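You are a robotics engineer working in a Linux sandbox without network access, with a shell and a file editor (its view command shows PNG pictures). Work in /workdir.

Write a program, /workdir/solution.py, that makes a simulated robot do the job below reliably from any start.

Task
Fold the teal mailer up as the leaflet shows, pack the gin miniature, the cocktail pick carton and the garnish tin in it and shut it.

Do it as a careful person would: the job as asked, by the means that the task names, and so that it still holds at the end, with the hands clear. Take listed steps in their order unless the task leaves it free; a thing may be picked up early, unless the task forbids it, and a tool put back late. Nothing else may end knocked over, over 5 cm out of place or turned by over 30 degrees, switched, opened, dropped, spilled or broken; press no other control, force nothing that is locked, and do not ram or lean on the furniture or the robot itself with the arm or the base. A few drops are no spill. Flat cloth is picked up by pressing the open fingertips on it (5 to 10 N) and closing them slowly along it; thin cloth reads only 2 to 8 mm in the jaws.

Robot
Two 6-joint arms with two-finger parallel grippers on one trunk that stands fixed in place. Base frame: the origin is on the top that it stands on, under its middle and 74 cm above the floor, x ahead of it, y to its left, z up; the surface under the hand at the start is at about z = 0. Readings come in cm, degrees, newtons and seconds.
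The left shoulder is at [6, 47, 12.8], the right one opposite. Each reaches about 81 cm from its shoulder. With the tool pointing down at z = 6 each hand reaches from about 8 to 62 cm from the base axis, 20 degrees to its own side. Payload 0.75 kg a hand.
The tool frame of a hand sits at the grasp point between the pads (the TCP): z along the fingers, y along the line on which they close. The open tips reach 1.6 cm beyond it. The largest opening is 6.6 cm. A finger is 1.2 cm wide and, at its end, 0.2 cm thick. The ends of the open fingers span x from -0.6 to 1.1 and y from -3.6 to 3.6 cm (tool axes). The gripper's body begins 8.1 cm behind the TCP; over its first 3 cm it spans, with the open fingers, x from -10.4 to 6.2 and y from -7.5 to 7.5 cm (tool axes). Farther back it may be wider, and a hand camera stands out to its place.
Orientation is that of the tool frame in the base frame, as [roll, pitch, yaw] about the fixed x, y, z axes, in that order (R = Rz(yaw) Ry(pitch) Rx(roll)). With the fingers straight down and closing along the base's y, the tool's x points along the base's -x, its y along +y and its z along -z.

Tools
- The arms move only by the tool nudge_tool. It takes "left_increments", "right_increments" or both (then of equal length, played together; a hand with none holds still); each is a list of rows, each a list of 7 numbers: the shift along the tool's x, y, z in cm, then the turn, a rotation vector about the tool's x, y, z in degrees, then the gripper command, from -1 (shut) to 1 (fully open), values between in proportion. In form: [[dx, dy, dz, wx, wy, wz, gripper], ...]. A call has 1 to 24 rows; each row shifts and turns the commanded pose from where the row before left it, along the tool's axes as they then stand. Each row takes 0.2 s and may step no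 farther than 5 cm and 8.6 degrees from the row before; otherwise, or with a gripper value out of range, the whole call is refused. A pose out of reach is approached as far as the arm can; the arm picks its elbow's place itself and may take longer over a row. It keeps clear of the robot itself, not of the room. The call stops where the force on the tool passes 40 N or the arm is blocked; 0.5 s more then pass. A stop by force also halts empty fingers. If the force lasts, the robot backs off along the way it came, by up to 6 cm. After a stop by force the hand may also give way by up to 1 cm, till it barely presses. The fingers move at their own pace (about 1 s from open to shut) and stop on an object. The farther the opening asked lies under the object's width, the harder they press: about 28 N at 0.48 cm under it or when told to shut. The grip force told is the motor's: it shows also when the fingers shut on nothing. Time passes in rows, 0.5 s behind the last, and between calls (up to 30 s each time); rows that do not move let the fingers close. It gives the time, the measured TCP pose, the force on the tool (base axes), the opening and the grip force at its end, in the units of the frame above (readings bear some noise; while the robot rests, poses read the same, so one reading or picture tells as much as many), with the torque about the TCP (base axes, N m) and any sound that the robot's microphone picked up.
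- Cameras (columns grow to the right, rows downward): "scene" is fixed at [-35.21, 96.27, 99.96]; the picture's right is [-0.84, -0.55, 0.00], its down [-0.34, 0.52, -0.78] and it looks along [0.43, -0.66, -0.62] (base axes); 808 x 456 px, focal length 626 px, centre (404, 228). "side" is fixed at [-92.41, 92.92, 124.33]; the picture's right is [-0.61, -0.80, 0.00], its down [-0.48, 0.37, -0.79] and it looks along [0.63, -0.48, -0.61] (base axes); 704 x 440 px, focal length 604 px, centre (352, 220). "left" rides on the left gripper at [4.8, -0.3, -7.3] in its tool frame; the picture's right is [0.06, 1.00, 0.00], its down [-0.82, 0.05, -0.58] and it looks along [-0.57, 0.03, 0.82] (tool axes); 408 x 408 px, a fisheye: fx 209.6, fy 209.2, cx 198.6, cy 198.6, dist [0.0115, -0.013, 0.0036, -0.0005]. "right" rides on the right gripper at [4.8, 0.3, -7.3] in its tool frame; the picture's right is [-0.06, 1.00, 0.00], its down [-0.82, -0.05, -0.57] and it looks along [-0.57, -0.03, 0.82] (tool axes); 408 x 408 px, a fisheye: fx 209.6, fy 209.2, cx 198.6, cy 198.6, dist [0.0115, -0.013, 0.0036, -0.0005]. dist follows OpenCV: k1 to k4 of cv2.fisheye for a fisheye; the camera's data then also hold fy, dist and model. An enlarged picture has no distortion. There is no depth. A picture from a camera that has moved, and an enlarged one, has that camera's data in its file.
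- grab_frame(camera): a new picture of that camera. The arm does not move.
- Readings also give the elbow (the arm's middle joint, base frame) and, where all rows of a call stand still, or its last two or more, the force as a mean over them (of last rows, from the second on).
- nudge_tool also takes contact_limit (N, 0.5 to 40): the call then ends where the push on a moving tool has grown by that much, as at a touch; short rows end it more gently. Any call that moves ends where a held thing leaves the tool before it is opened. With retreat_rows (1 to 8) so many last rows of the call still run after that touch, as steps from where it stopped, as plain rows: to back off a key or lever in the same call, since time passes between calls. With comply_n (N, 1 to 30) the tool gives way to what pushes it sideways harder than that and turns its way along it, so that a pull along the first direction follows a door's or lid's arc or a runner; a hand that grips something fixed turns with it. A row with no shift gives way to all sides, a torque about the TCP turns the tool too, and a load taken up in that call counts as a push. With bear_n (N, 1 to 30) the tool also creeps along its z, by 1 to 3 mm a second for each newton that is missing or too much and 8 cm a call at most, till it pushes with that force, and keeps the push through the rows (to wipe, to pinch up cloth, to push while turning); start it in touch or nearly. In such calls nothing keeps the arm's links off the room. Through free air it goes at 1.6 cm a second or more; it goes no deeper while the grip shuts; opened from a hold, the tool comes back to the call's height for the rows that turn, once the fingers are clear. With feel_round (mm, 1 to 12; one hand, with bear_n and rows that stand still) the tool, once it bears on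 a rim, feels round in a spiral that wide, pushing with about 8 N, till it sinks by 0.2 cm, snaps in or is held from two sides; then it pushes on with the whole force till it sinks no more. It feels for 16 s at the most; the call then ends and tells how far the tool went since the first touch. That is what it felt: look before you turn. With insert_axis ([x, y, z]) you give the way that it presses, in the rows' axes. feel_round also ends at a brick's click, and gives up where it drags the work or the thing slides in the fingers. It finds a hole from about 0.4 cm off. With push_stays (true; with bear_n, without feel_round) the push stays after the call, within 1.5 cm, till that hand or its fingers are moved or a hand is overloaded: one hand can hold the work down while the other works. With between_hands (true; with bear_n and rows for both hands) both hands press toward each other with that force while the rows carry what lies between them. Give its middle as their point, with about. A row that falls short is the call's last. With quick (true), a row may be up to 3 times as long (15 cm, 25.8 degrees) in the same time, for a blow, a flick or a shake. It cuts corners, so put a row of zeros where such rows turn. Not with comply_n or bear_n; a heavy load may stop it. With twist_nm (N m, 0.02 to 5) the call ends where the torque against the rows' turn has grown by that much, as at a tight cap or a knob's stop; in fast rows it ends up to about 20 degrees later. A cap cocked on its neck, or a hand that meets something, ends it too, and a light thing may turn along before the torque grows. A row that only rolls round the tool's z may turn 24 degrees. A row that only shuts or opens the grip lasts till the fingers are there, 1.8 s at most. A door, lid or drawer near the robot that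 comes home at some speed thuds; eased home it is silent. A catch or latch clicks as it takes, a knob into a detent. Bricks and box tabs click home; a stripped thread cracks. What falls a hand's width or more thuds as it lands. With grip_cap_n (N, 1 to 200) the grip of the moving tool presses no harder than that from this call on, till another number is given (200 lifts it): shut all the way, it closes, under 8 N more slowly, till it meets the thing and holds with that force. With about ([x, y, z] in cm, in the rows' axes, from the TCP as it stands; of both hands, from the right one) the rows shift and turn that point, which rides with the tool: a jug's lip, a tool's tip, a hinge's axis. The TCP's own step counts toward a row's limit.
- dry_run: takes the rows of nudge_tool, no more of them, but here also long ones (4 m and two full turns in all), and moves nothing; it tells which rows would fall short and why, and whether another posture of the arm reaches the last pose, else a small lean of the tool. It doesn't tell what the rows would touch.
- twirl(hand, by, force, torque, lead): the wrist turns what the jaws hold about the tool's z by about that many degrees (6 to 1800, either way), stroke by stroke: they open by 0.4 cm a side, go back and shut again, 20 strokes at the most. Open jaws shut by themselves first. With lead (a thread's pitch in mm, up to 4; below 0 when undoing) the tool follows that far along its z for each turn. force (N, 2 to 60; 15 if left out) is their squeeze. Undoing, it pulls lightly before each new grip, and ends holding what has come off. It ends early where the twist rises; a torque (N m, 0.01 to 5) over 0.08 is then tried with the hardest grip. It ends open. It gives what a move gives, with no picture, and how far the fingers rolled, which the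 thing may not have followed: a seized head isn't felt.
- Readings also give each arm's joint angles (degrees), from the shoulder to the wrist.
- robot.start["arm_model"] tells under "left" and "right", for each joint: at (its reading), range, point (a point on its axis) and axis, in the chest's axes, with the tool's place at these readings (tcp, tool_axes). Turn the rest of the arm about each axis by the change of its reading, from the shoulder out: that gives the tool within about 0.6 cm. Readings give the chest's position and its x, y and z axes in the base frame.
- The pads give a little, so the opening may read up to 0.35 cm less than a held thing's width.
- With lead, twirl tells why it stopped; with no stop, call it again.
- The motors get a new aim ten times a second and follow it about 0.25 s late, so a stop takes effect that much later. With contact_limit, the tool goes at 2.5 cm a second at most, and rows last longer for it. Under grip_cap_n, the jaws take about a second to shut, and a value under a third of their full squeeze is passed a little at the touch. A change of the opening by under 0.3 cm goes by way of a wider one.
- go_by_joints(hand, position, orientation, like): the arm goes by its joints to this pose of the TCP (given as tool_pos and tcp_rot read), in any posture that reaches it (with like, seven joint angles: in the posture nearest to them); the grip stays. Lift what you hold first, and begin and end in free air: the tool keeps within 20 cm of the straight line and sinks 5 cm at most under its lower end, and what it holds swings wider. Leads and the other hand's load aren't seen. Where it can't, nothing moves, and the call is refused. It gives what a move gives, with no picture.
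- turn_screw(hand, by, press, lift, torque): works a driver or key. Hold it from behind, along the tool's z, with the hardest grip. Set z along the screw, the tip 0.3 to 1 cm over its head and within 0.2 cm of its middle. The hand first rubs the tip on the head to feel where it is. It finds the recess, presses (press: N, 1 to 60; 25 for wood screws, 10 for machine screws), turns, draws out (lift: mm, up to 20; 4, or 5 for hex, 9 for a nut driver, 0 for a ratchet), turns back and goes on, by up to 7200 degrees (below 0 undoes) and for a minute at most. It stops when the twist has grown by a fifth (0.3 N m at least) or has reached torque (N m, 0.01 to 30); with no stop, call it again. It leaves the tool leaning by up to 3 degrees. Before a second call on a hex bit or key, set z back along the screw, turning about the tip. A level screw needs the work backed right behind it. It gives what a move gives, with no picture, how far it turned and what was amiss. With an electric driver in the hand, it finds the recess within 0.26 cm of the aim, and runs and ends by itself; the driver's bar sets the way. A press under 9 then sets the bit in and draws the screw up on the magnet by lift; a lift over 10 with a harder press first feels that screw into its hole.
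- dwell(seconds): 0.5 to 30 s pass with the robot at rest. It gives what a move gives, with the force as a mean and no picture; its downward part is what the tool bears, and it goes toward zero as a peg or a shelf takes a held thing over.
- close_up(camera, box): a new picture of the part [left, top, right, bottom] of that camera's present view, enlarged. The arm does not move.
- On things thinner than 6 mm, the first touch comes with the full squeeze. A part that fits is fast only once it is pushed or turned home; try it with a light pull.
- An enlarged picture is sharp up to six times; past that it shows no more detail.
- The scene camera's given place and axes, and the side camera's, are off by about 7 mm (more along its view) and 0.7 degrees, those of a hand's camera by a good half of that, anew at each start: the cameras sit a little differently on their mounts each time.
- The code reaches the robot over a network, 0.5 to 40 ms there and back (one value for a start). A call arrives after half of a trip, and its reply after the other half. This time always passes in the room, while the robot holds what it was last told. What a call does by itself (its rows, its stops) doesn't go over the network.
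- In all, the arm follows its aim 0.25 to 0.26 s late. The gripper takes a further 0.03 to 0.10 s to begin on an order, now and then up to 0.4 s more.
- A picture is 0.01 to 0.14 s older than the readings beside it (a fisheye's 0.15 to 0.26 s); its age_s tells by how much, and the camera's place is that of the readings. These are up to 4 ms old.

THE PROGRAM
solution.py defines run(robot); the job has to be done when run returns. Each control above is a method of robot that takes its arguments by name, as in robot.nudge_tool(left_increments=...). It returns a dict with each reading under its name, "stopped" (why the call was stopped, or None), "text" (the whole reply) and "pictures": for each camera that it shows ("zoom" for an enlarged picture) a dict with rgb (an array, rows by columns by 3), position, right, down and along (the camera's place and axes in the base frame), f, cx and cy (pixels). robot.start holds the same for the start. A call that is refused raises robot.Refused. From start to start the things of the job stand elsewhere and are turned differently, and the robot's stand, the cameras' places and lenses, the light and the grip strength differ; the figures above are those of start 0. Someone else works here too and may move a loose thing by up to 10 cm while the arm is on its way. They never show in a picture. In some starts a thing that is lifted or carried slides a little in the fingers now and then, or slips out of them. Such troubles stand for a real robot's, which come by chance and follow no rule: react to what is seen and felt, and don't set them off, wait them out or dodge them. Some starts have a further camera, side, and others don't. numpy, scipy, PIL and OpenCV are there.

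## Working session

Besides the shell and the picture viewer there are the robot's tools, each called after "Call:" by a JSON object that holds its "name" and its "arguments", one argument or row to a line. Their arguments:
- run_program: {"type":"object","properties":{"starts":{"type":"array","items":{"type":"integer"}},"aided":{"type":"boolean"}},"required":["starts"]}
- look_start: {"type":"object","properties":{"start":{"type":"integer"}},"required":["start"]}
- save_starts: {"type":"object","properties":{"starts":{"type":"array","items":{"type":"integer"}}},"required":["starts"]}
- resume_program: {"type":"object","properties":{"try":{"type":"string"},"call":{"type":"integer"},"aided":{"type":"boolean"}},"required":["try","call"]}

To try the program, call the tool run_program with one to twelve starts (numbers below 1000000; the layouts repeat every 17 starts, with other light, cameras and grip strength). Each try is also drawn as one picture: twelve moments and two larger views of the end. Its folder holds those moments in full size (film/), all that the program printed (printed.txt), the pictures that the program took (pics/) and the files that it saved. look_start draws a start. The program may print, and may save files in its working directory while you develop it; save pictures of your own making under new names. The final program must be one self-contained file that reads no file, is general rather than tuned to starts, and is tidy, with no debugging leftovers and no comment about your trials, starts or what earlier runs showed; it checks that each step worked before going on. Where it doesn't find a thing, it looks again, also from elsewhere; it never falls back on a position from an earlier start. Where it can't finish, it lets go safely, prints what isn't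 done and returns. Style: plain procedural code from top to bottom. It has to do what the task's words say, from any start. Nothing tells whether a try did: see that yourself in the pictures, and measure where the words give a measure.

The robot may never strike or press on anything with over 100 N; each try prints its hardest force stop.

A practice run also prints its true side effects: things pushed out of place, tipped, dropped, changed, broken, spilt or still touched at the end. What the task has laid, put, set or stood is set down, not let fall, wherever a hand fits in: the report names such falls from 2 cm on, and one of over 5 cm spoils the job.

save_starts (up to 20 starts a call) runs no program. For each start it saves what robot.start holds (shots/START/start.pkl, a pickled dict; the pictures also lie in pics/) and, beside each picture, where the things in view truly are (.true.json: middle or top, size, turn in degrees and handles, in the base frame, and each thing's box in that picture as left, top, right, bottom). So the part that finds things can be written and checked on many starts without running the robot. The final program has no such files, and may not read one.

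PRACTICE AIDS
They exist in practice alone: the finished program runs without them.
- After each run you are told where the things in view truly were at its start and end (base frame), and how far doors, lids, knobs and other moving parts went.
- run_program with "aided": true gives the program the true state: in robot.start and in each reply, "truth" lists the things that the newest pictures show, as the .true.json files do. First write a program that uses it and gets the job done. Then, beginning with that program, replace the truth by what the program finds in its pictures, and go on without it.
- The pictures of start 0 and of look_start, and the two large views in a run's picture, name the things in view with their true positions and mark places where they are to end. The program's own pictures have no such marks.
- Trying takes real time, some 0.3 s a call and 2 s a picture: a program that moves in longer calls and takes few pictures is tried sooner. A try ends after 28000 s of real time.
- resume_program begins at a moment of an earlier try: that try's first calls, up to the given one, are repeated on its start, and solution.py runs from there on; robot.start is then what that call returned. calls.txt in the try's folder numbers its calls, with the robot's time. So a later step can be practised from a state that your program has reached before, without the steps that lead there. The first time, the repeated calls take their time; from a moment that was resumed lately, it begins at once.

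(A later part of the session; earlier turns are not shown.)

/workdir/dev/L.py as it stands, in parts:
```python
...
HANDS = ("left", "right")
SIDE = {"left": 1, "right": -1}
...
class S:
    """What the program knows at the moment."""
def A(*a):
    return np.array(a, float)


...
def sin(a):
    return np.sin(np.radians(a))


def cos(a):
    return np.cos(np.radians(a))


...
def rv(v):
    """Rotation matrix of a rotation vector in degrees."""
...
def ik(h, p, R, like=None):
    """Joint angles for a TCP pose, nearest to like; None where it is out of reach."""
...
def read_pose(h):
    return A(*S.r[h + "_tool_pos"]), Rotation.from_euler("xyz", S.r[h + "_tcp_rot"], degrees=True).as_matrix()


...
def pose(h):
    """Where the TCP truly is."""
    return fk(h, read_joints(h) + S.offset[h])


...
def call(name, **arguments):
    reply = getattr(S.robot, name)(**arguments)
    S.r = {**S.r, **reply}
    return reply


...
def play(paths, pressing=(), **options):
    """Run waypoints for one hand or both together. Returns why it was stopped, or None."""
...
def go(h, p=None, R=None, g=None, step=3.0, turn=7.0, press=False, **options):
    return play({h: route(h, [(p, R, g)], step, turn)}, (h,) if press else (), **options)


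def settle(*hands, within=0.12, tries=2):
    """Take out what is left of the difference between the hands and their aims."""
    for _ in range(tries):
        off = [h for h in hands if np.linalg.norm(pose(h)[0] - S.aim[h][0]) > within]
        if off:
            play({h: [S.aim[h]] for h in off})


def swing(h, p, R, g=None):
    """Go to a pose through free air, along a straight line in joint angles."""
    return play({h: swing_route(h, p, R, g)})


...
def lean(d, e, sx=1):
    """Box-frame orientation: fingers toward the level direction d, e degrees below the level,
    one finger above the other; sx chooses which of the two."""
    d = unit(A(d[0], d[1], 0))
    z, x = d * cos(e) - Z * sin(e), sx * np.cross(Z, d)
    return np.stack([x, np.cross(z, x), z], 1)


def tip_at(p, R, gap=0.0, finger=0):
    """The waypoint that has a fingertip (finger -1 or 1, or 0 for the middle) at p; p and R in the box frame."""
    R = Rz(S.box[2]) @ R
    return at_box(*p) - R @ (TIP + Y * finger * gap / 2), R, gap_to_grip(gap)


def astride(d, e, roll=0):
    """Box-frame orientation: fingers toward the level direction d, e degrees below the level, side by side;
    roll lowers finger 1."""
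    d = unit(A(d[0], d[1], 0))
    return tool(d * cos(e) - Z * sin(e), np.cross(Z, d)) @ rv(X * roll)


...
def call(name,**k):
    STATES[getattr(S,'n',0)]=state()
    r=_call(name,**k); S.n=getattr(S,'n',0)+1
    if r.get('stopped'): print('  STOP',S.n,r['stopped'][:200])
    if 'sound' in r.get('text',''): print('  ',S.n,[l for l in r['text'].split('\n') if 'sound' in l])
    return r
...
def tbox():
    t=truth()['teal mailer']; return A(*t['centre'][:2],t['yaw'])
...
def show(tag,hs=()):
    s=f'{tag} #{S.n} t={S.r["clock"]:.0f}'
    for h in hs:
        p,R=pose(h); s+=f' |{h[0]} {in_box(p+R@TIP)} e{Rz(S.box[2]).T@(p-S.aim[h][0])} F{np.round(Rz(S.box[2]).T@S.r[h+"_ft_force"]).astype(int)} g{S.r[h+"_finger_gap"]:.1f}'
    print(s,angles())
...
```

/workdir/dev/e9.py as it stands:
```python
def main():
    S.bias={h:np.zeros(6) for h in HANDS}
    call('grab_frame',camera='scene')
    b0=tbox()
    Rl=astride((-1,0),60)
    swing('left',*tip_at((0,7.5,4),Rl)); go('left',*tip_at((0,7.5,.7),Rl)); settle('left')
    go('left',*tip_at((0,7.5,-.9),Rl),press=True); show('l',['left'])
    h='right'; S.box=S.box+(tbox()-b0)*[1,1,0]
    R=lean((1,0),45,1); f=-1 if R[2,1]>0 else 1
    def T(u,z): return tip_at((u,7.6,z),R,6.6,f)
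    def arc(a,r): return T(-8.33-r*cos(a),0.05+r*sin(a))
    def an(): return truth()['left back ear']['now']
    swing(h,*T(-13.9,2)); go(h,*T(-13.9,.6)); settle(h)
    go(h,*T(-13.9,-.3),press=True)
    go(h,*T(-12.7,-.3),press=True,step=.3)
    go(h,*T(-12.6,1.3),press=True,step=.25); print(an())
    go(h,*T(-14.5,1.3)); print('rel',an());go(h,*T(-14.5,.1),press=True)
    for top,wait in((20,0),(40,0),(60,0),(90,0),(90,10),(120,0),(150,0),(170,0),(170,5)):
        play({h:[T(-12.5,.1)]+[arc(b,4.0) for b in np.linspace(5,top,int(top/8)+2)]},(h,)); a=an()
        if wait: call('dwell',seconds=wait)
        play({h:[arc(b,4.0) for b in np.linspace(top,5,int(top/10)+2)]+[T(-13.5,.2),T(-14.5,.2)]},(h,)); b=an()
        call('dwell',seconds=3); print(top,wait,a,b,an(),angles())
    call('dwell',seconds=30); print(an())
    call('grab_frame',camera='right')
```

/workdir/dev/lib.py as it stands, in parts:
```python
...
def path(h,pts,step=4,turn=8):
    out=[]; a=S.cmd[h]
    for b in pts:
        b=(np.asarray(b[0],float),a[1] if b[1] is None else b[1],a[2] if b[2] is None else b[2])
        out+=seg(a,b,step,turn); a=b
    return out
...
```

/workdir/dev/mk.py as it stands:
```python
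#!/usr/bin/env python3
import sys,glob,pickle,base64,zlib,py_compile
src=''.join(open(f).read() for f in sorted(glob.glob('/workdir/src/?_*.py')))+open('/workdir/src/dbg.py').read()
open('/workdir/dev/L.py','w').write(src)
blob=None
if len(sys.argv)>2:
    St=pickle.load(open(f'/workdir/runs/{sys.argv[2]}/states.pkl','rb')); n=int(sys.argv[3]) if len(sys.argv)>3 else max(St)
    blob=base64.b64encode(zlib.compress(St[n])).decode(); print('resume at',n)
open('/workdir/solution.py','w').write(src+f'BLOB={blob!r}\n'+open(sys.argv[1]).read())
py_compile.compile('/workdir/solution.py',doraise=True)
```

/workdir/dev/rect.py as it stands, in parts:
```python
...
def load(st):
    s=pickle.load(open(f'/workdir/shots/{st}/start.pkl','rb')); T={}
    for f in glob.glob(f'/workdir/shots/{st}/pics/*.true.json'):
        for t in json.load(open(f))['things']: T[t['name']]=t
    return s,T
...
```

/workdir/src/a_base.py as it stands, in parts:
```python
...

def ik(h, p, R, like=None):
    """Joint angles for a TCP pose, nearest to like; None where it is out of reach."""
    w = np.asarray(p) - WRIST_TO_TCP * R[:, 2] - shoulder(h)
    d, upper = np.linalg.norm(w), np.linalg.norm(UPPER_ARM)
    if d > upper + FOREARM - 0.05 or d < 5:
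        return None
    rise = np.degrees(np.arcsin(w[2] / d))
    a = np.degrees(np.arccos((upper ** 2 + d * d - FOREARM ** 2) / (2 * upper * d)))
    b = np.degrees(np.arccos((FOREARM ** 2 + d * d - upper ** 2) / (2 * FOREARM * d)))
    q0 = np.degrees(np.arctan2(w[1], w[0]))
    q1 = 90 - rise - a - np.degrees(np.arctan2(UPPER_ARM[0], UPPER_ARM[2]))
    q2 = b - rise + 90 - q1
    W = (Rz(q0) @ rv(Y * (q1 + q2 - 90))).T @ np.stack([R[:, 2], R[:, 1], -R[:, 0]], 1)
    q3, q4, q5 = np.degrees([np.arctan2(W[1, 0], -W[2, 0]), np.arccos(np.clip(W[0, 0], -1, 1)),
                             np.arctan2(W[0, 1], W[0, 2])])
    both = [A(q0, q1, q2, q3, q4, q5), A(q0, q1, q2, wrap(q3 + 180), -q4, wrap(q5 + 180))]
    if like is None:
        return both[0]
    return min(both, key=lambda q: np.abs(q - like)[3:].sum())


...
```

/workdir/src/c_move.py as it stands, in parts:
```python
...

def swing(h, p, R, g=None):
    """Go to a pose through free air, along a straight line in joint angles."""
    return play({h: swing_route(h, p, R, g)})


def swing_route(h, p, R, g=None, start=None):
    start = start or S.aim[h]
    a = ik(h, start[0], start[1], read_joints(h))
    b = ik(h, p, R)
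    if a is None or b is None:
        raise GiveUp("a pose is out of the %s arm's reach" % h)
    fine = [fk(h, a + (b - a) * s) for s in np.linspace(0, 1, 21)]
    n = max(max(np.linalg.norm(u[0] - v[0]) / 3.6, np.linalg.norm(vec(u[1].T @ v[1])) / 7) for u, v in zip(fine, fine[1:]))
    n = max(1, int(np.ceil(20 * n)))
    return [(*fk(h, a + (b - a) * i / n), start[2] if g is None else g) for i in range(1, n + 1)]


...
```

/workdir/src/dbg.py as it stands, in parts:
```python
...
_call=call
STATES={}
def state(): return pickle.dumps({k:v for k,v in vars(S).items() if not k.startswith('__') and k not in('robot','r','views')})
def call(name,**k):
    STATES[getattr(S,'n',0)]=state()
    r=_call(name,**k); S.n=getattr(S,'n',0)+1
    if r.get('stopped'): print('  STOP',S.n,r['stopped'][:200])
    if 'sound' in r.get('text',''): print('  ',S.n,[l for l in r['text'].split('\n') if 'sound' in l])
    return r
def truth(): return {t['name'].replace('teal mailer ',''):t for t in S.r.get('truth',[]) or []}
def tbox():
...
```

Call:
{"name": "resume_program", "arguments": {
  "try": "009_start5",
  "call": 33,
  "aided": true
}}

```text
start 5: the program ran to its end; ended at 205 s after 43 calls; force stops 2, the hardest at 44 N; side effects: kit box back is still touched; picture: runs/014_start5/film.png
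truly, at the start (base frame, cm): teal mailer middle [26.4, 5.8, 0.1], turned 99.0 degrees; gin miniature middle [28.0, -26.6, 1.0], turned 42.0 degrees; teal mailer inside top [26.0, 5.7, 0.2], turned 99.0 degrees; cocktail pick carton middle [8.3, 22.2, 0.9], turned -11.0 degrees; garnish tin middle [18.1, 36.9, 0.9], turned -39.0 degrees; teal mailer left outer wall middle [28.1, -5.4, 0.1], turned to -0.0 degrees (shut 90.0, open 0.0); teal mailer left front ear middle [35.8, -3.6, 0.1], turned to -0.0 degrees (shut 90.0, open 0.0); teal mailer left wall top middle [28.5, -8.3, 0.1], turned to 0.0 degrees (shut 90.0, open 0.0); teal mailer front wall middle [34.4, 7.0, 0.1], turned to 0.0 degrees (shut 90.0, open 0.0); teal mailer left back ear middle [20.2, -5.9, 0.1], turned to 0.0 degrees (shut 90.0, open 0.0); teal mailer left inner wall middle [29.0, -11.1, 0.1], turned to 0.0 degrees (shut 90.0, open 0.0); teal mailer back wall middle [18.5, 4.6, 0.1], turned to -0.0 degrees (shut 90.0, open 0.0); teal mailer right outer wall middle [24.8, 17.0, 0.1], turned to -0.0 degrees (shut 90.0, open 0.0); teal mailer right front ear middle [32.7, 17.5, 0.1], turned to -0.0 degrees (shut 90.0, open 0.0); teal mailer left lid wing middle [11.9, -6.2, 0.1], turned to 0.0 degrees (shut 90.0, open 0.0); teal mailer right inner wall middle [23.9, 22.7, 0.1], turned to 0.0 degrees (shut 90.0, open 0.0)
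truly, at the end (base frame, cm): teal mailer middle [26.5, 5.9, 0.1], turned 98.0 degrees; gin miniature middle [28.0, -26.6, 1.0], turned 42.0 degrees; teal mailer inside top [26.1, 5.8, 0.2], turned 98.0 degrees; cocktail pick carton middle [8.3, 22.2, 0.9], turned -11.0 degrees; garnish tin middle [18.1, 36.9, 0.9], turned -39.0 degrees; teal mailer back wall middle [18.5, 4.8, 0.1], turned to -0.0 degrees (shut 90.0, open 0.0); teal mailer left back ear middle [20.2, -5.8, 0.1], turned to 0.0 degrees (shut 90.0, open 0.0); teal mailer left wall top middle [28.5, -8.2, 0.1], turned to 0.0 degrees (shut 90.0, open 0.0); teal mailer left inner wall middle [28.9, -11.1, 0.1], turned to -0.0 degrees (shut 90.0, open 0.0); teal mailer left outer wall middle [28.1, -5.3, 0.1], turned to -0.0 degrees (shut 90.0, open 0.0); teal mailer lid middle [10.7, 3.7, 0.1], turned to 0.0 degrees (shut 90.0, open 0.0); teal mailer left lid wing middle [11.9, -6.0, 0.1], turned to 0.1 degrees (shut 90.0, open 0.0); teal mailer right back ear middle [17.3, 15.4, 0.1], turned to 0.1 degrees (shut 90.0, open 0.0); teal mailer right lid wing middle [9.2, 13.3, 0.1], turned to 0.1 degrees (shut 90.0, open 0.0); teal mailer right outer wall middle [25.0, 17.1, 0.1], turned to 0.0 degrees (shut 90.0, open 0.0); teal mailer front wall middle [34.5, 7.0, 0.1], turned to 0.0 degrees (shut 90.0, open 0.0)
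truly, parts that move: teal mailer left outer wall turns from 90 (shut) to 0 (open) degrees: -0 at the start, -0 to -0 on the way, -0 at the end; teal mailer left front ear turns from 90 (shut) to 0 (open) degrees: -0 at the start, -0 to -0 on the way, -0 at the end; teal mailer left wall top turns from 90 (shut) to 0 (open) degrees: 0 at the start, 0 to 0 on the way, 0 at the end; teal mailer front wall turns from 90 (shut) to 0 (open) degrees: 0 at the start, 0 to 0 on the way, 0 at the end; teal mailer left back ear turns from 90 (shut) to 0 (open) degrees: 0 at the start, 0 to 8.5 on the way, 0 at the end; teal mailer left inner wall turns from 90 (shut) to 0 (open) degrees: 0 at the start, 0 to 0 on the way, -0 at the end; teal mailer back wall turns from 90 (shut) to 0 (open) degrees: -0 at the start, -0 to 0.1 on the way, -0 at the end; teal mailer right outer wall turns from 90 (shut) to 0 (open) degrees: -0 at the start, -0 to -0 on the way, 0 at the end
l #38 t=54 |l [-0.47  7.19  0.34] e[-0.43 -0.29  1.23] F[ 4  1 18] g0.0  M[26.6, 5.4, 0.1]y99t0
  STOP 42 stopped in row 4 (right hand): the force on the tool passed its limit at 44 N (the readings are from after the stop); the commanded pose is now the measured one
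8.5
rel -0.0
  STOP 46 stopped in row 3 (right hand): the force on the tool passed its limit at 40 N (the readings are from after the stop); the commanded pose is now the measured one
20 0 0.0 0.0 0.0  M[26.5, 5.9, 0.1]y98t0
40 0 0.0 0.0 0.0  M[26.5, 5.9, 0.1]y98t0
60 0 0.0 0.0 0.0  M[26.5, 5.9, 0.1]y98t0
90 0 0.0 0.0 0.0  M[26.5, 5.9, 0.1]y98t0
90 10 0.0 0.0 0.0  M[26.5, 5.9, 0.1]y98t0
120 0 0.0 0.0 0.0  M[26.5, 5.9, 0.1]y98t0
150 0 0.0 0.0 0.0  M[26.5, 5.9, 0.1]y98t0
170 0 0.0 0.0 0.0  M[26.5, 5.9, 0.1]y98t0
170 5 0.0 0.0 0.0  M[26.5, 5.9, 0.1]y98t0
0.0
```

```bash
cd /workdir && python3 - <<'EOF'
s=open('dev/e9.py').read()
s=s.replace("go(h,*T(-13.9,-.3),press=True)","go(h,*T(-13.9,-.15),press=True)").replace("go(h,*T(-12.7,-.3),press=True,step=.3)","go(h,*T(-12.85,-.15),press=True,step=.2); show('in',[h])")
s=s.replace("""    go(h,*T(-12.6,1.3),press=True,step=.25); print(an())
    go(h,*T(-14.5,1.3)); print('rel',an());go(h,*T(-14.5,.1),press=True)
""","""    play({h:[arc(b,4.5) for b in np.linspace(0,35,15)]},(h,)); print(an())
    play({h:[arc(b,4.5) for b in np.linspace(35,0,8)]+[T(-13.5,.1),T(-14.5,.1)]},(h,)); print('rel',an())
""").replace("((20,0),(40,0),","((50,0),").replace("(60,0),","(70,0),").replace("linspace(5,top","linspace(1,top")
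open('dev/e9.py','w').write(s)
EOF
python3 dev/mk.py dev/e9.py 009_start5 33 && python3 dev/mock.py 5 | grep -v '^[0-9]'
```

```text
resume at 33
rel 0.0
mock ok t= 149 calls 75
```

Call:
{"name": "resume_program", "arguments": {
  "try": "009_start5",
  "call": 33,
  "aided": true
}}

```text
start 5: the program ran to its end; ended at 203 s after 40 calls; force stops 0; side effects: kit box back is still touched; picture: runs/015_start5/film.png
truly, at the start (base frame, cm): teal mailer middle [26.4, 5.8, 0.1], turned 99.0 degrees; gin miniature middle [28.0, -26.6, 1.0], turned 42.0 degrees; teal mailer inside top [26.0, 5.7, 0.2], turned 99.0 degrees; cocktail pick carton middle [8.3, 22.2, 0.9], turned -11.0 degrees; garnish tin middle [18.1, 36.9, 0.9], turned -39.0 degrees; teal mailer left outer wall middle [28.1, -5.4, 0.1], turned to -0.0 degrees (shut 90.0, open 0.0); teal mailer left front ear middle [35.8, -3.6, 0.1], turned to -0.0 degrees (shut 90.0, open 0.0); teal mailer left wall top middle [28.5, -8.3, 0.1], turned to 0.0 degrees (shut 90.0, open 0.0); teal mailer front wall middle [34.4, 7.0, 0.1], turned to 0.0 degrees (shut 90.0, open 0.0); teal mailer left back ear middle [20.2, -5.9, 0.1], turned to 0.0 degrees (shut 90.0, open 0.0); teal mailer left inner wall middle [29.0, -11.1, 0.1], turned to 0.0 degrees (shut 90.0, open 0.0); teal mailer back wall middle [18.5, 4.6, 0.1], turned to -0.0 degrees (shut 90.0, open 0.0); teal mailer right outer wall middle [24.8, 17.0, 0.1], turned to -0.0 degrees (shut 90.0, open 0.0); teal mailer right front ear middle [32.7, 17.5, 0.1], turned to -0.0 degrees (shut 90.0, open 0.0); teal mailer left lid wing middle [11.9, -6.2, 0.1], turned to 0.0 degrees (shut 90.0, open 0.0); teal mailer right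 inner wall middle [23.9, 22.7, 0.1], turned to 0.0 degrees (shut 90.0, open 0.0)
truly, at the end (base frame, cm): teal mailer middle [26.7, 5.5, 0.1], turned 99.0 degrees; gin miniature middle [28.0, -26.6, 1.0], turned 42.0 degrees; teal mailer inside top [26.3, 5.4, 0.2], turned 99.0 degrees; cocktail pick carton middle [8.3, 22.2, 0.9], turned -11.0 degrees; garnish tin middle [18.1, 36.9, 0.9], turned -39.0 degrees; teal mailer back wall middle [18.7, 4.3, 0.1], turned to 0.1 degrees (shut 90.0, open 0.0); teal mailer left back ear middle [20.1, -3.7, 2.4], turned to 95.4 degrees (shut 90.0, open 0.0); teal mailer left wall top middle [28.8, -8.6, 0.1], turned to -0.0 degrees (shut 90.0, open 0.0); teal mailer left outer wall middle [28.4, -5.7, 0.1], turned to 0.0 degrees (shut 90.0, open 0.0); teal mailer lid middle [10.9, 3.1, 0.1], turned to 0.1 degrees (shut 90.0, open 0.0); teal mailer left inner wall middle [29.3, -11.5, 0.1], turned to -0.0 degrees (shut 90.0, open 0.0); teal mailer left lid wing middle [12.2, -6.6, 0.1], turned to 0.3 degrees (shut 90.0, open 0.0); teal mailer right back ear middle [17.3, 14.8, 0.1], turned to 0.2 degrees (shut 90.0, open 0.0); teal mailer right lid wing middle [9.3, 12.7, 0.1], turned to 0.2 degrees (shut 90.0, open 0.0); teal mailer right outer wall middle [25.0, 16.6, 0.1], turned to 0.0 degrees (shut 90.0, open 0.0); teal mailer front wall middle [34.6, 6.7, 0.1], turned to -0.0 degrees (shut 90.0, open 0.0)
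truly, parts that move: teal mailer left outer wall turns from 90 (shut) to 0 (open) degrees: -0 at the start, -0 to 0.1 on the way, 0 at the end; teal mailer left front ear turns from 90 (shut) to 0 (open) degrees: -0 at the start, -0 to -0 on the way, -0 at the end; teal mailer left wall top turns from 90 (shut) to 0 (open) degrees: 0 at the start, 0 to 0 on the way, -0 at the end; teal mailer front wall turns from 90 (shut) to 0 (open) degrees: 0 at the start, 0 to 0 on the way, -0 at the end; teal mailer left back ear turns from 90 (shut) to 0 (open) degrees: 0 at the start, 0 to 167.9 on the way, 95.4 at the end; teal mailer left inner wall turns from 90 (shut) to 0 (open) degrees: 0 at the start, 0 to 0 on the way, -0 at the end; teal mailer back wall turns from 90 (shut) to 0 (open) degrees: -0 at the start, -0 to 0.1 on the way, 0.1 at the end; teal mailer right outer wall turns from 90 (shut) to 0 (open) degrees: -0 at the start, -0 to -0 on the way, 0 at the end
l #39 t=55 |l [-0.57  7.32  0.34] e[-0.52 -0.16  1.23] F[ 4  0 19] g0.0  M[26.6, 5.5, 0.1]y99t0
in #43 t=62 |r [-10.99   7.37   2.39] e[-0.48 -0.22  0.21] F[-26  10  17] g6.6  M[26.6, 5.5, 0.1]y99t0
36.1
rel 9.4
50 0 51.7 23.0 23.0 lbe=23 M[26.6, 5.5, 0.1]y99t0
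70 0 72.1 34.1 34.1 lbe=34 M[26.6, 5.5, 0.1]y99t0
90 0 93.2 45.6 45.6 lbe=46 M[26.6, 5.5, 0.1]y99t0
90 10 92.7 54.7 54.7 lbe=55 M[26.6, 5.5, 0.1]y99t0
120 0 123.3 61.9 61.9 lbe=62 M[26.6, 5.5, 0.1]y99t0
150 0 154.7 75.6 75.6 lbe=76 M[26.6, 5.4, 0.1]y99t0
170 0 167.9 75.2 75.2 lbe=75 M[26.7, 5.5, 0.1]y99t0
170 5 162.5 95.4 95.4 lbe=95 M[26.7, 5.5, 0.1]y99t0
95.4
```

```bash
cd /workdir && cat > dev/e10.py <<'EOF'
def Rx(a): return rv(X*a)
def lid_frame(b,l):
    """origin on the lid hinge, and orientation, for back wall angle b and lid crease l"""
    return A(0,5.35+5.39*cos(b),0.08+5.39*sin(b)),Rx(b+l)
def main():
    S.bias={h:np.zeros(6) for h in HANDS}
    call('grab_frame',camera='scene')
    b0=tbox()
    Rl=astride((-1,0),45)
    swing('left',*tip_at((6,-1.5,4),Rl)); go('left',*tip_at((6,-1.5,.7),Rl)); settle('left')
    go('left',*tip_at((6,-1.5,-.8),Rl),press=True); show('l',['left'])
    h='right'; S.box=S.box+(tbox()-b0)*[1,1,0]
    R=lean((1,0),45,-1); f=-1 if R[2,1]>0 else 1
    V=17.2
    def T(u,z,gap=6.6): return tip_at((u,V,z),R,gap,f)
    def arc(a,r): return T(-7.7-r*cos(a),0.05+r*sin(a))
    swing(h,*T(-12.9,2)); go(h,*T(-12.9,.6)); settle(h)
    go(h,*T(-12.9,-.15),press=True)
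    go(h,*T(-11.9,-.15),press=True,step=.2); show('in',[h])
    play({h:[arc(b,4.2) for b in np.linspace(0,40,17)]},(h,)); show('up',[h])
    call('grab_frame',camera=h)
    p=A(-7.7-2*cos(45),V,2*sin(45)+.1)
    go(h,*tip_at(p,R,6.6,f),step=.5); show('under',[h])
    play({h:[tip_at(p,R,g,f) for g in np.linspace(6.6,0,14)]}); go(h); show('shut',[h])
    def G(b,l,w):
        o,M=lid_frame(b,l); W=rv(Y*w)
        return tip_at(o+M@(A(-7.7,V-10.74,0)+W@A(-2,0,0)),M@W@rv(Y*-45)@R)
    for a,b in(((0,0,45),(30,0,40)),((30,0,40),(60,0,20)),((60,0,20),(90,0,0)),((90,0,0),(120,-30,0))):
        play({h:[G(*k) for k in np.linspace(a,b,11)]}); show(str(b),[h]); call('grab_frame',camera='scene')
    call('grab_frame',camera=h)
EOF
python3 dev/mk.py dev/e10.py 009_start5 33 && python3 dev/mock.py 5 ; python3 -c "
import sys; sys.path.insert(0,'dev')
from L import *
print(rv(X*90)@lean((1,0),45,-1))"
```

```text
resume at 33
   !! 53 {'right': ('LIMIT/SING', array([  58.,    9.,  129.,   84.,   48., -179.]))}
   !! 55 {'right': ('LIMIT/SING', array([  48.,   16.,  132.,  105.,   69., -175.]))}
   !! 57 {'right': ('LIMIT/SING', array([  47.,   17.,  133.,  109.,   72., -173.]))}
mock ok t= 41 calls 61
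[[ 0.   -0.71  0.71]
 [-0.    0.71  0.71]
 [-1.   -0.   -0.  ]]
```

```bash
cd /workdir && cat > dev/t1.py <<'EOF'
import sys; sys.path.insert(0,'dev')
from L import *
def Rx(a): return rv(X*a)
def lid_frame(b,l): return A(0,5.35+5.39*cos(b),0.08+5.39*sin(b)),Rx(b+l)
for box in((26.4,5.8,99),(20,0,90),(32,0,90),(15,-13,-90)):
  S.box=A(*box); h='right' if box[2]>0 else 'left'
  for sx in(1,-1):
    R=lean((1,0),45,sx)
    def G(b,l,w):
        o,M=lid_frame(b,l); W=rv(Y*w)
        return tip_at(o+M@(A(-7.7,17.2-10.74,0)+W@A(-2,0,0)),M@W@rv(Y*-45)@R)
    q=None; print(box,sx)
    for k in((0,0,45),(30,0,40),(60,0,20),(90,0,0),(150,-60,0)):
        q=ik(h,*G(*k)[:2],q); print('   ',k,None if q is None else q.round())
EOF
python3 dev/t1.py
```

```text
(26.4, 5.8, 99) 1
    (0, 0, 45) [ 74.   8. 137. 114.  19. -43.]
    (30, 0, 40) [ 57.  10. 128.  82.  49.  -0.]
    (60, 0, 20) [ 47.  18. 130. 102.  71.   3.]
    (90, 0, 0) [ 46.  21. 134. 125.  75.  21.]
    (150, -60, 0) [ 41.  30. 125. 120.  77.  22.]
(26.4, 5.8, 99) -1
    (0, 0, 45) [ 75.   8. 138. 116.  19. 135.]
    (30, 0, 40) [  58.    9.  129.   82.   49. -180.]
    (60, 0, 20) [  48.   17.  130.  102.   70. -176.]
    (90, 0, 0) [  46.   19.  134.  124.   74. -158.]
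    (150, -60, 0) [  41.   28.  125.  120.   76. -157.]
(20, 0, 90) 1
    (0, 0, 45) [  97.    3.  146. -160.   15. -105.]
    (30, 0, 40) [ 74.  -3. 147. 110.  34. -11.]
    (60, 0, 20) [ 60.   6. 153. 128.  66. -12.]
    (90, 0, 0) [ 61.  12. 157. 151.  80.   6.]
    (150, -60, 0) [ 50.  21. 151. 139.  84.   5.]
(20, 0, 90) -1
    (0, 0, 45) [  99.    3.  146. -155.   15.   72.]
    (30, 0, 40) [ 75.  -4. 147. -70. -33. -10.]
    (60, 0, 20) [ 61.   4. 153. -52. -65. -10.]
    (90, 0, 0) [ 61.   9. 157. -30. -78.   7.]
    (150, -60, 0) [ 50.  19. 151. -41. -83.   6.]
(32, 0, 90) 1
    (0, 0, 45) [ 68.   5. 143. 124.  19. -52.]
    (30, 0, 40) [ 49.   6. 135.  85.  48.  -3.]
    (60, 0, 20) [ 38.  15. 137. 103.  72.   0.]
    (90, 0, 0) [ 37.  18. 140. 125.  77.  17.]
    (150, -60, 0) [ 32.  27. 132. 120.  79.  18.]
(32, 0, 90) -1
    (0, 0, 45) [ 70.   5. 144. 127.  18. 126.]
    (30, 0, 40) [ 50.   4. 135.  85.  48. 178.]
    (60, 0, 20) [  38.   13.  137.  103.   71. -179.]
    (90, 0, 0) [  37.   16.  141.  125.   76. -161.]
    (150, -60, 0) [  32.   26.  132.  120.   78. -161.]
(15, -13, -90) 1
    (0, 0, 45) [-54.  31.  98. -65.  27. 179.]
    (30, 0, 40) [-64.  20. 112.  19.  -8. 110.]
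    (60, 0, 20) [-66.  20. 126.   8. -46. 147.]
    (90, 0, 0) [-63.  24. 127.  30. -64. 166.]
    (150, -60, 0) [-71.  27. 131.  20. -69. 173.]
(15, -13, -90) -1
    (0, 0, 45) [-53.  32.  96. -64.  28.  -1.]
    (30, 0, 40) [-63.  20. 111.  25.  -8. -76.]
    (60, 0, 20) [-66.  19. 125.   9. -45. -34.]
    (90, 0, 0) [-63.  23. 127.  30. -63. -15.]
    (150, -60, 0) [-71.  26. 131.  20. -68.  -8.]
```

```bash
cd /workdir && python3 - <<'EOF'
s=open('src/a_base.py').read()
s=s.replace('def ik(h, p, R, like=None):','def ik(h, p, R, like=None, flip=0):').replace('return both[0]','return both[flip]')
open('src/a_base.py','w').write(s)
s=open('src/c_move.py').read()
s=s.replace('def swing(h, p, R, g=None):','def swing(h, p, R, g=None, flip=0):').replace('swing_route(h, p, R, g)})','swing_route(h, p, R, g, None, flip)})').replace('g=None, start=None):','g=None, start=None, flip=0):').replace('b = ik(h, p, R)\n','b = ik(h, p, R, flip=flip)\n')
open('src/c_move.py','w').write(s)
s=open('dev/e10.py').read()
s=s.replace("swing(h,*T(-12.9,2));","swing(h,*T(-12.9,8),1); print(S.r['right_joint angles']); go(h,*T(-12.9,2));")
s=s.replace("((90,0,0),(120,-30,0))):","((90,0,0),(120,-30,0)),((120,-30,0),(155,-55,0))):")
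s+='''    call('dwell',seconds=5); show('held',[h])
    play({h:[G(*k) for k in np.linspace((155,-55,0),(90,-20,0),11)]}); show('back',[h])
    go(h,g=0); go(h); show('open',[h]); go(h,S.aim[h][0]-S.aim[h][1][:,2]*6); show('out',[h]); call('grab_frame',camera='scene');call('grab_frame',camera=h)
'''
open('dev/e10.py','w').write(s)
EOF
python3 dev/mk.py dev/e10.py 009_start5 33 && python3 dev/mock.py 5
```

```text
resume at 33
   !! 41 {'right': ('LIMIT/SING', array([ 61., -11., 129., -89.,   8.,  21.]))}
   !! 42 {'right': ('LIMIT/SING', array([  68.,  -10.,  133., -107.,   -8.,   19.]))}
[np.float64(74.30058006775995), np.float64(-8.653778993355422), 0, np.float64(135.70595213076416), np.float64(-122.32270773254714), np.float64(-20.810948799607875), np.float64(18.208802278176194)]
mock ok t= 55 calls 71
```

Call:
{"name": "resume_program", "arguments": {
  "try": "009_start5",
  "call": 33,
  "aided": true
}}

```text
start 5: the program ran to its end; ended at 97 s after 36 calls; force stops 0; side effects: kit box is still touched; picture: runs/016_start5/film.png
truly, at the start (base frame, cm): teal mailer middle [26.4, 5.8, 0.1], turned 99.0 degrees; gin miniature middle [28.0, -26.6, 1.0], turned 42.0 degrees; teal mailer inside top [26.0, 5.7, 0.2], turned 99.0 degrees; cocktail pick carton middle [8.3, 22.2, 0.9], turned -11.0 degrees; garnish tin middle [18.1, 36.9, 0.9], turned -39.0 degrees; teal mailer left outer wall middle [28.1, -5.4, 0.1], turned to -0.0 degrees (shut 90.0, open 0.0); teal mailer left front ear middle [35.8, -3.6, 0.1], turned to -0.0 degrees (shut 90.0, open 0.0); teal mailer left wall top middle [28.5, -8.3, 0.1], turned to 0.0 degrees (shut 90.0, open 0.0); teal mailer front wall middle [34.4, 7.0, 0.1], turned to 0.0 degrees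 (shut 90.0, open 0.0); teal mailer left back ear middle [20.2, -5.9, 0.1], turned to 0.0 degrees (shut 90.0, open 0.0); teal mailer left inner wall middle [29.0, -11.1, 0.1], turned to 0.0 degrees (shut 90.0, open 0.0); teal mailer back wall middle [18.5, 4.6, 0.1], turned to -0.0 degrees (shut 90.0, open 0.0); teal mailer right outer wall middle [24.8, 17.0, 0.1], turned to -0.0 degrees (shut 90.0, open 0.0); teal mailer right front ear middle [32.7, 17.5, 0.1], turned to -0.0 degrees (shut 90.0, open 0.0); teal mailer left lid wing middle [11.9, -6.2, 0.1], turned to 0.0 degrees (shut 90.0, open 0.0); teal mailer right inner wall middle [23.9, 22.7, 0.1], turned to 0.0 degrees (shut 90.0, open 0.0)
truly, at the end (base frame, cm): teal mailer middle [26.5, 5.7, 0.1], turned 98.0 degrees; gin miniature middle [28.0, -26.6, 1.0], turned 42.0 degrees; teal mailer inside top [26.1, 5.6, 0.2], turned 98.0 degrees; cocktail pick carton middle [8.3, 22.2, 0.9], turned -11.0 degrees; garnish tin middle [18.1, 36.9, 0.9], turned -39.0 degrees; teal mailer right outer wall middle [24.8, 16.9, 0.1], turned to 0.0 degrees (shut 90.0, open 0.0); teal mailer right front ear middle [32.7, 17.4, 0.1], turned to 0.0 degrees (shut 90.0, open 0.0); teal mailer right wall top middle [24.4, 19.8, 0.1], turned to -0.0 degrees (shut 90.0, open 0.0); teal mailer front wall middle [34.4, 6.9, 0.1], turned to 0.1 degrees (shut 90.0, open 0.0); teal mailer left back ear middle [20.3, -6.0, 0.1], turned to -0.0 degrees (shut 90.0, open 0.0); teal mailer right back ear middle [17.1, 15.1, 0.1], turned to 0.0 degrees (shut 90.0, open 0.0); teal mailer right inner wall middle [24.0, 22.6, 0.1], turned to -0.0 degrees (shut 90.0, open 0.0); teal mailer left lid wing middle [11.9, -6.3, 0.1], turned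 to -0.0 degrees (shut 90.0, open 0.0); teal mailer back wall middle [18.5, 4.5, 0.1], turned to 0.0 degrees (shut 90.0, open 0.0); teal mailer left wall top middle [28.6, -8.4, 0.1], turned to 0.0 degrees (shut 90.0, open 0.0); teal mailer left outer wall middle [28.1, -5.5, 0.1], turned to 0.0 degrees (shut 90.0, open 0.0)
truly, parts that move: teal mailer left outer wall turns from 90 (shut) to 0 (open) degrees: -0 at the start, -0 to -0 on the way, 0 at the end; teal mailer left front ear turns from 90 (shut) to 0 (open) degrees: -0 at the start, -0 to -0 on the way, -0 at the end; teal mailer left wall top turns from 90 (shut) to 0 (open) degrees: 0 at the start, 0 to 0 on the way, 0 at the end; teal mailer front wall turns from 90 (shut) to 0 (open) degrees: 0 at the start, 0 to 0.1 on the way, 0.1 at the end; teal mailer left back ear turns from 90 (shut) to 0 (open) degrees: 0 at the start, 0 to 0 on the way, -0 at the end; teal mailer left inner wall turns from 90 (shut) to 0 (open) degrees: 0 at the start, 0 to 0 on the way, 0 at the end; teal mailer back wall turns from 90 (shut) to 0 (open) degrees: -0 at the start, -0 to -0 on the way, 0 at the end; teal mailer right outer wall turns from 90 (shut) to 0 (open) degrees: -0 at the start, -0 to -0 on the way, 0 at the end
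l #38 t=56 |l [ 5.6  -1.67  0.55] e[-0.35 -0.16  1.32] F[ 4  4 18] g0.0  M[26.5, 5.7, 0.1]y98t0
[64.8, -11.0, 0.0, 130.7, -103.1, 0.8, 24.8]
in #46 t=70 |r [-8.08  2.32  9.88] e[  1.65 -14.21   7.4 ] F[-6  4  0] g6.6  M[26.5, 5.7, 0.1]y98t0
up #47 t=74 |r [-8.35  1.75 12.42] e[  0.42 -14.77   7.05] F[ 2  0 -6] g6.6  M[26.5, 5.7, 0.1]y98t0
under #49 t=76 |r [-6.59  0.71 11.85] e[  0.36 -15.82   7.73] F[-5  4  2] g6.6  M[26.5, 5.7, 0.1]y98t0
shut #51 t=80 |r [-7.53  2.17  9.22] e[  1.74 -14.36   7.41] F[0 0 2] g0.0  M[26.5, 5.7, 0.1]y98t0
(30, 0, 40) #52 t=81 |r [-7.58  2.11  9.17] e[  1.91 -11.63   1.82] F[ 5 -3 -1] g0.0  M[26.5, 5.7, 0.1]y98t0
(60, 0, 20) #54 t=82 |r [-7.76  2.08  9.22] e[ 2.35 -7.28 -1.21] F[ 6 -3 -3] g0.0  M[26.5, 5.7, 0.1]y98t0
(90, 0, 0) #56 t=83 |r [-7.92  1.98  9.88] e[ 2.39 -2.33 -1.61] F[ 7 -4 -3] g0.0  M[26.5, 5.7, 0.1]y98t0
(120, -30, 0) #58 t=85 |r [-8.49  0.97 10.5 ] e[ 1.84 -0.63 -0.27] F[ 0  0 -6] g0.0  M[26.5, 5.7, 0.1]y98t0
(155, -55, 0) #60 t=86 |r [-8.43  0.18 11.7 ] e[1.92 1.97 3.44] F[ 1  1 -6] g0.0  M[26.5, 5.7, 0.1]y98t0
held #63 t=92 |r [-8.36  0.12 11.97] e[1.99 1.91 3.7 ] F[ 2  0 -5] g0.0  M[26.5, 5.7, 0.1]y98t0
back #64 t=94 |r [-7.97  5.91  6.98] e[ 2.27 -0.65 -4.34] F[2 0 4] g0.0  M[26.5, 5.7, 0.1]y98t0
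open #66 t=96 |r [-8.74  5.04  6.62] e[ 1.54 -1.5  -4.67] F[-3  1  0] g3.3  M[26.5, 5.7, 0.1]y98t0
out #67 t=97 |r [-12.1    8.91   8.67] e[ 4.16  2.36 -2.62] F[ 6 -4 -6] g3.3  M[26.5, 5.7, 0.1]y98t0
```

```bash
cd /workdir && sed -n '38,48p' runs/016_start5/calls.txt | cut -c1-400; python3 - <<'EOF'
import pickle
s=pickle.load(open('/workdir/shots/5/start.pkl','rb'))
for h in ('left','right'):
    m=s['arm_model'][h]
    print(h,[ (j['range'] if isinstance(j,dict) else j) for j in (m['joints'] if 'joints' in m else m)])
print(s['text'][:1500])
EOF
```

```text
38 56.0 s nudge_tool
39 61.9 s nudge_tool
40 63.1 s nudge_tool
41 65.8 s nudge_tool
42 66.5 s nudge_tool
43 67.3 s nudge_tool
44 68.0 s nudge_tool
45 68.7 s nudge_tool
46 70.3 s nudge_tool
47 74.2 s nudge_tool
48 74.3 s grab_frame
left ['at', 'range', 'point', 'axis', 'slides', 'tcp', 'tool_axes']
right ['at', 'range', 'point', 'axis', 'slides', 'tcp', 'tool_axes']
clock: 0.0
left_tool_pos: [35.21, 29.53, 23.84]
left_tcp_rot: [179.7, -0.4, 180.0]
left_ft_force: [0.0, -0.2, -0.6]
left_moment: [0.0, 0.03, 0.01]
left_finger_gap: 6.6
left_grasp_force: 0.0
left_joint angles: [30.9, -3.2, 0.0, 91.9, 0.0, 91.9, 30.8]
left_elbow: [9.82, 44.84, 43.11]
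right_tool_pos: [28.98, 0.09, 20.43]
right_tcp_rot: [-179.3, -0.4, -179.9]
right_ft_force: [0.1, 1.2, 0.3]
right_moment: [-0.01, -0.01, -0.01]
right_finger_gap: 6.61
right_grasp_force: 0.1
right_joint angles: [64.0, 40.2, 0.0, 33.2, 0.1, 107.4, 63.9]
right_elbow: [16.45, -25.65, 32.11]
chest position: [0.01, 0.01, 12.81]
chest axes: [[1.0, -0.0002, 0.0], [0.0002, 1.0, 0.0], [0.0, 0.0, 1.0]]
```

View /workdir/runs/016_start5/film.png

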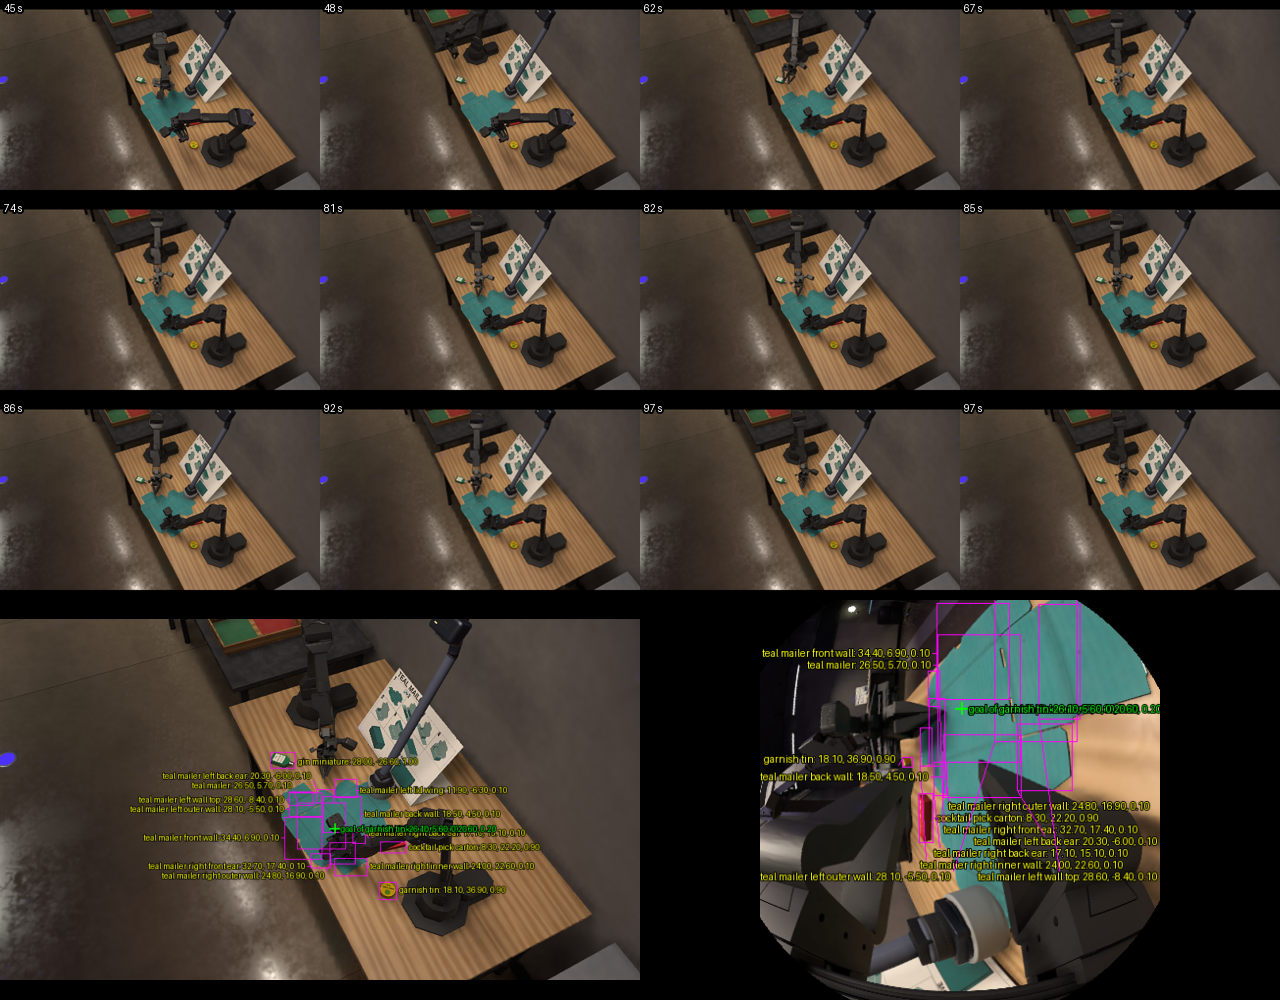

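```bash
cd /workdir && python3 - <<'EOF'
s=open('src/dbg.py').read()
s=s.replace("""    if 'sound' in r.get('text',''): print('  ',S.n,[l for l in r['text'].split('\\n') if 'sound' in l])
""","""    x=[l for l in r.get('text','').split('\\n') if l.strip() and not l.startswith(('clock','left_','right_','chest ')) and l!=r.get('stopped')]
    if x and name not in('grab_frame','close_up') and not (len(x)==1 and x[0] in SEEN): print('  ',S.n,' / '.join(x)[:420])
    SEEN.update(l for l in x if 'sound' not in l)
""").replace("STATES={}","STATES={}; SEEN=set()")
open('src/dbg.py','w').write(s)
EOF
cat > dev/e11.py <<'EOF'
def main():
    S.bias={h:np.zeros(6) for h in HANDS}
    h='right'
    R=lean((1,0),45,-1); f=-1 if R[2,1]>0 else 1
    p,Rr,g=tip_at((-12.9,17.2,8),R,6.6,f)
    q=ik(h,p,Rr,flip=1); print(p,q)
    m=-SIDE[h]
    try:
        call('go_by_joints',hand=h,position=list(p),orientation=list(Rotation.from_matrix(Rr).as_euler('xyz',degrees=True)),like=[m*q[0],q[1],0,q[2],m*q[3],q[4],m*q[5]])
    except S.robot.Refused as e: print('REF',e)
    print(S.r['right_joint angles'],S.r['right_tool_pos'])
    S.sent[h]=(p,Rr); S.aim[h]=(*pose(h),1)
    go(h,*tip_at((-12.9,17.2,2),R,6.6,f)); show('a',[h]);print(S.r['right_joint angles'])
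    R0=read_pose(h)[1]
    for d in((-5,0,0),(0,5,0)):
        call('dry_run',right_increments=[[*(R0.T@A(*d)),0,0,0,1]]*6)
EOF
python3 dev/mk.py dev/e11.py 009_start5 33
```

```text
resume at 33
```

Call:
{"name": "resume_program", "arguments": {
  "try": "009_start5",
  "call": 33,
  "aided": true
}}

```text
start 5: the program ran to its end; ended at 52 s after 4 calls; force stops 0; side effects: none; picture: runs/017_start5/film.png
truly, at the start (base frame, cm): teal mailer middle [26.4, 5.8, 0.1], turned 99.0 degrees; gin miniature middle [28.0, -26.6, 1.0], turned 42.0 degrees; teal mailer inside top [26.0, 5.7, 0.2], turned 99.0 degrees; cocktail pick carton middle [8.3, 22.2, 0.9], turned -11.0 degrees; garnish tin middle [18.1, 36.9, 0.9], turned -39.0 degrees; teal mailer left outer wall middle [28.1, -5.4, 0.1], turned to -0.0 degrees (shut 90.0, open 0.0); teal mailer left front ear middle [35.8, -3.6, 0.1], turned to -0.0 degrees (shut 90.0, open 0.0); teal mailer left wall top middle [28.5, -8.3, 0.1], turned to 0.0 degrees (shut 90.0, open 0.0); teal mailer front wall middle [34.4, 7.0, 0.1], turned to 0.0 degrees (shut 90.0, open 0.0); teal mailer left back ear middle [20.2, -5.9, 0.1], turned to 0.0 degrees (shut 90.0, open 0.0); teal mailer left inner wall middle [29.0, -11.1, 0.1], turned to 0.0 degrees (shut 90.0, open 0.0); teal mailer back wall middle [18.5, 4.6, 0.1], turned to -0.0 degrees (shut 90.0, open 0.0); teal mailer right outer wall middle [24.8, 17.0, 0.1], turned to -0.0 degrees (shut 90.0, open 0.0); teal mailer right front ear middle [32.7, 17.5, 0.1], turned to -0.0 degrees (shut 90.0, open 0.0); teal mailer left lid wing middle [11.9, -6.2, 0.1], turned to 0.0 degrees (shut 90.0, open 0.0); teal mailer right inner wall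 middle [23.9, 22.7, 0.1], turned to 0.0 degrees (shut 90.0, open 0.0)
truly, at the end (base frame, cm): teal mailer middle [26.4, 5.8, 0.1], turned 99.0 degrees; gin miniature middle [28.0, -26.6, 1.0], turned 42.0 degrees; teal mailer inside top [26.0, 5.7, 0.2], turned 99.0 degrees; cocktail pick carton middle [8.3, 22.2, 0.9], turned -11.0 degrees; garnish tin middle [18.1, 36.9, 0.9], turned -39.0 degrees; teal mailer left lid wing middle [11.9, -6.2, 0.1], turned to 0.0 degrees (shut 90.0, open 0.0); teal mailer left back ear middle [20.2, -5.9, 0.1], turned to 0.0 degrees (shut 90.0, open 0.0); teal mailer lid middle [10.6, 3.4, 0.1], turned to -0.0 degrees (shut 90.0, open 0.0); teal mailer tuck flap middle [3.1, 2.3, 0.1], turned to -0.0 degrees (shut 90.0, open 0.0); teal mailer back wall middle [18.5, 4.6, 0.1], turned to -0.0 degrees (shut 90.0, open 0.0); teal mailer left outer wall middle [28.1, -5.4, 0.1], turned to -0.0 degrees (shut 90.0, open 0.0); teal mailer left wall top middle [28.5, -8.3, 0.1], turned to 0.0 degrees (shut 90.0, open 0.0); teal mailer left inner wall middle [29.0, -11.1, 0.1], turned to 0.0 degrees (shut 90.0, open 0.0); teal mailer right lid wing middle [9.0, 13.1, 0.1], turned to 0.0 degrees (shut 90.0, open 0.0); teal mailer right back ear middle [17.1, 15.2, 0.1], turned to 0.0 degrees (shut 90.0, open 0.0); teal mailer left front ear middle [35.8, -3.6, 0.1], turned to -0.0 degrees (shut 90.0, open 0.0)
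truly, parts that move: teal mailer left outer wall turns from 90 (shut) to 0 (open) degrees: -0 at the start, -0 to -0 on the way, -0 at the end; teal mailer left front ear turns from 90 (shut) to 0 (open) degrees: -0 at the start, -0 to -0 on the way, -0 at the end; teal mailer left wall top turns from 90 (shut) to 0 (open) degrees: 0 at the start, 0 to 0 on the way, 0 at the end; teal mailer front wall turns from 90 (shut) to 0 (open) degrees: 0 at the start, 0 to 0 on the way, 0 at the end; teal mailer left back ear turns from 90 (shut) to 0 (open) degrees: 0 at the start, 0 to 0 on the way, 0 at the end; teal mailer left inner wall turns from 90 (shut) to 0 (open) degrees: 0 at the start, 0 to 0 on the way, 0 at the end; teal mailer back wall turns from 90 (shut) to 0 (open) degrees: -0 at the start, -0 to -0 on the way, -0 at the end; teal mailer right outer wall turns from 90 (shut) to 0 (open) degrees: -0 at the start, -0 to -0 on the way, -0 at the end
[10.45 -8.31 11.46] [  75.     -8.61  134.87 -123.28  -19.98   17.58]
[74.8, -8.6, 0.0, 134.9, -122.6, -19.7, 17.2] [10.66, -8.27, 11.54]
   35 right joints allow a turn about the tool's z of: [200.0, -150.0]
a #35 t=52 |r [-10.99  17.28   3.72] e[-0.41  0.07 -0.59] F[-1  1  3] g6.6  M[26.4, 5.8, 0.1]y99t0
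[74.0, 0.9, 0.0, 140.4, -81.1, -17.6, -25.6]
   36 every row is in reach
   37 right hand would fall short: row 4, 5, 6 (row 4: the arm would meet the robot's body; short by 1.8 cm and 0.0 degrees; another posture of the arm reaches the last pose)
```

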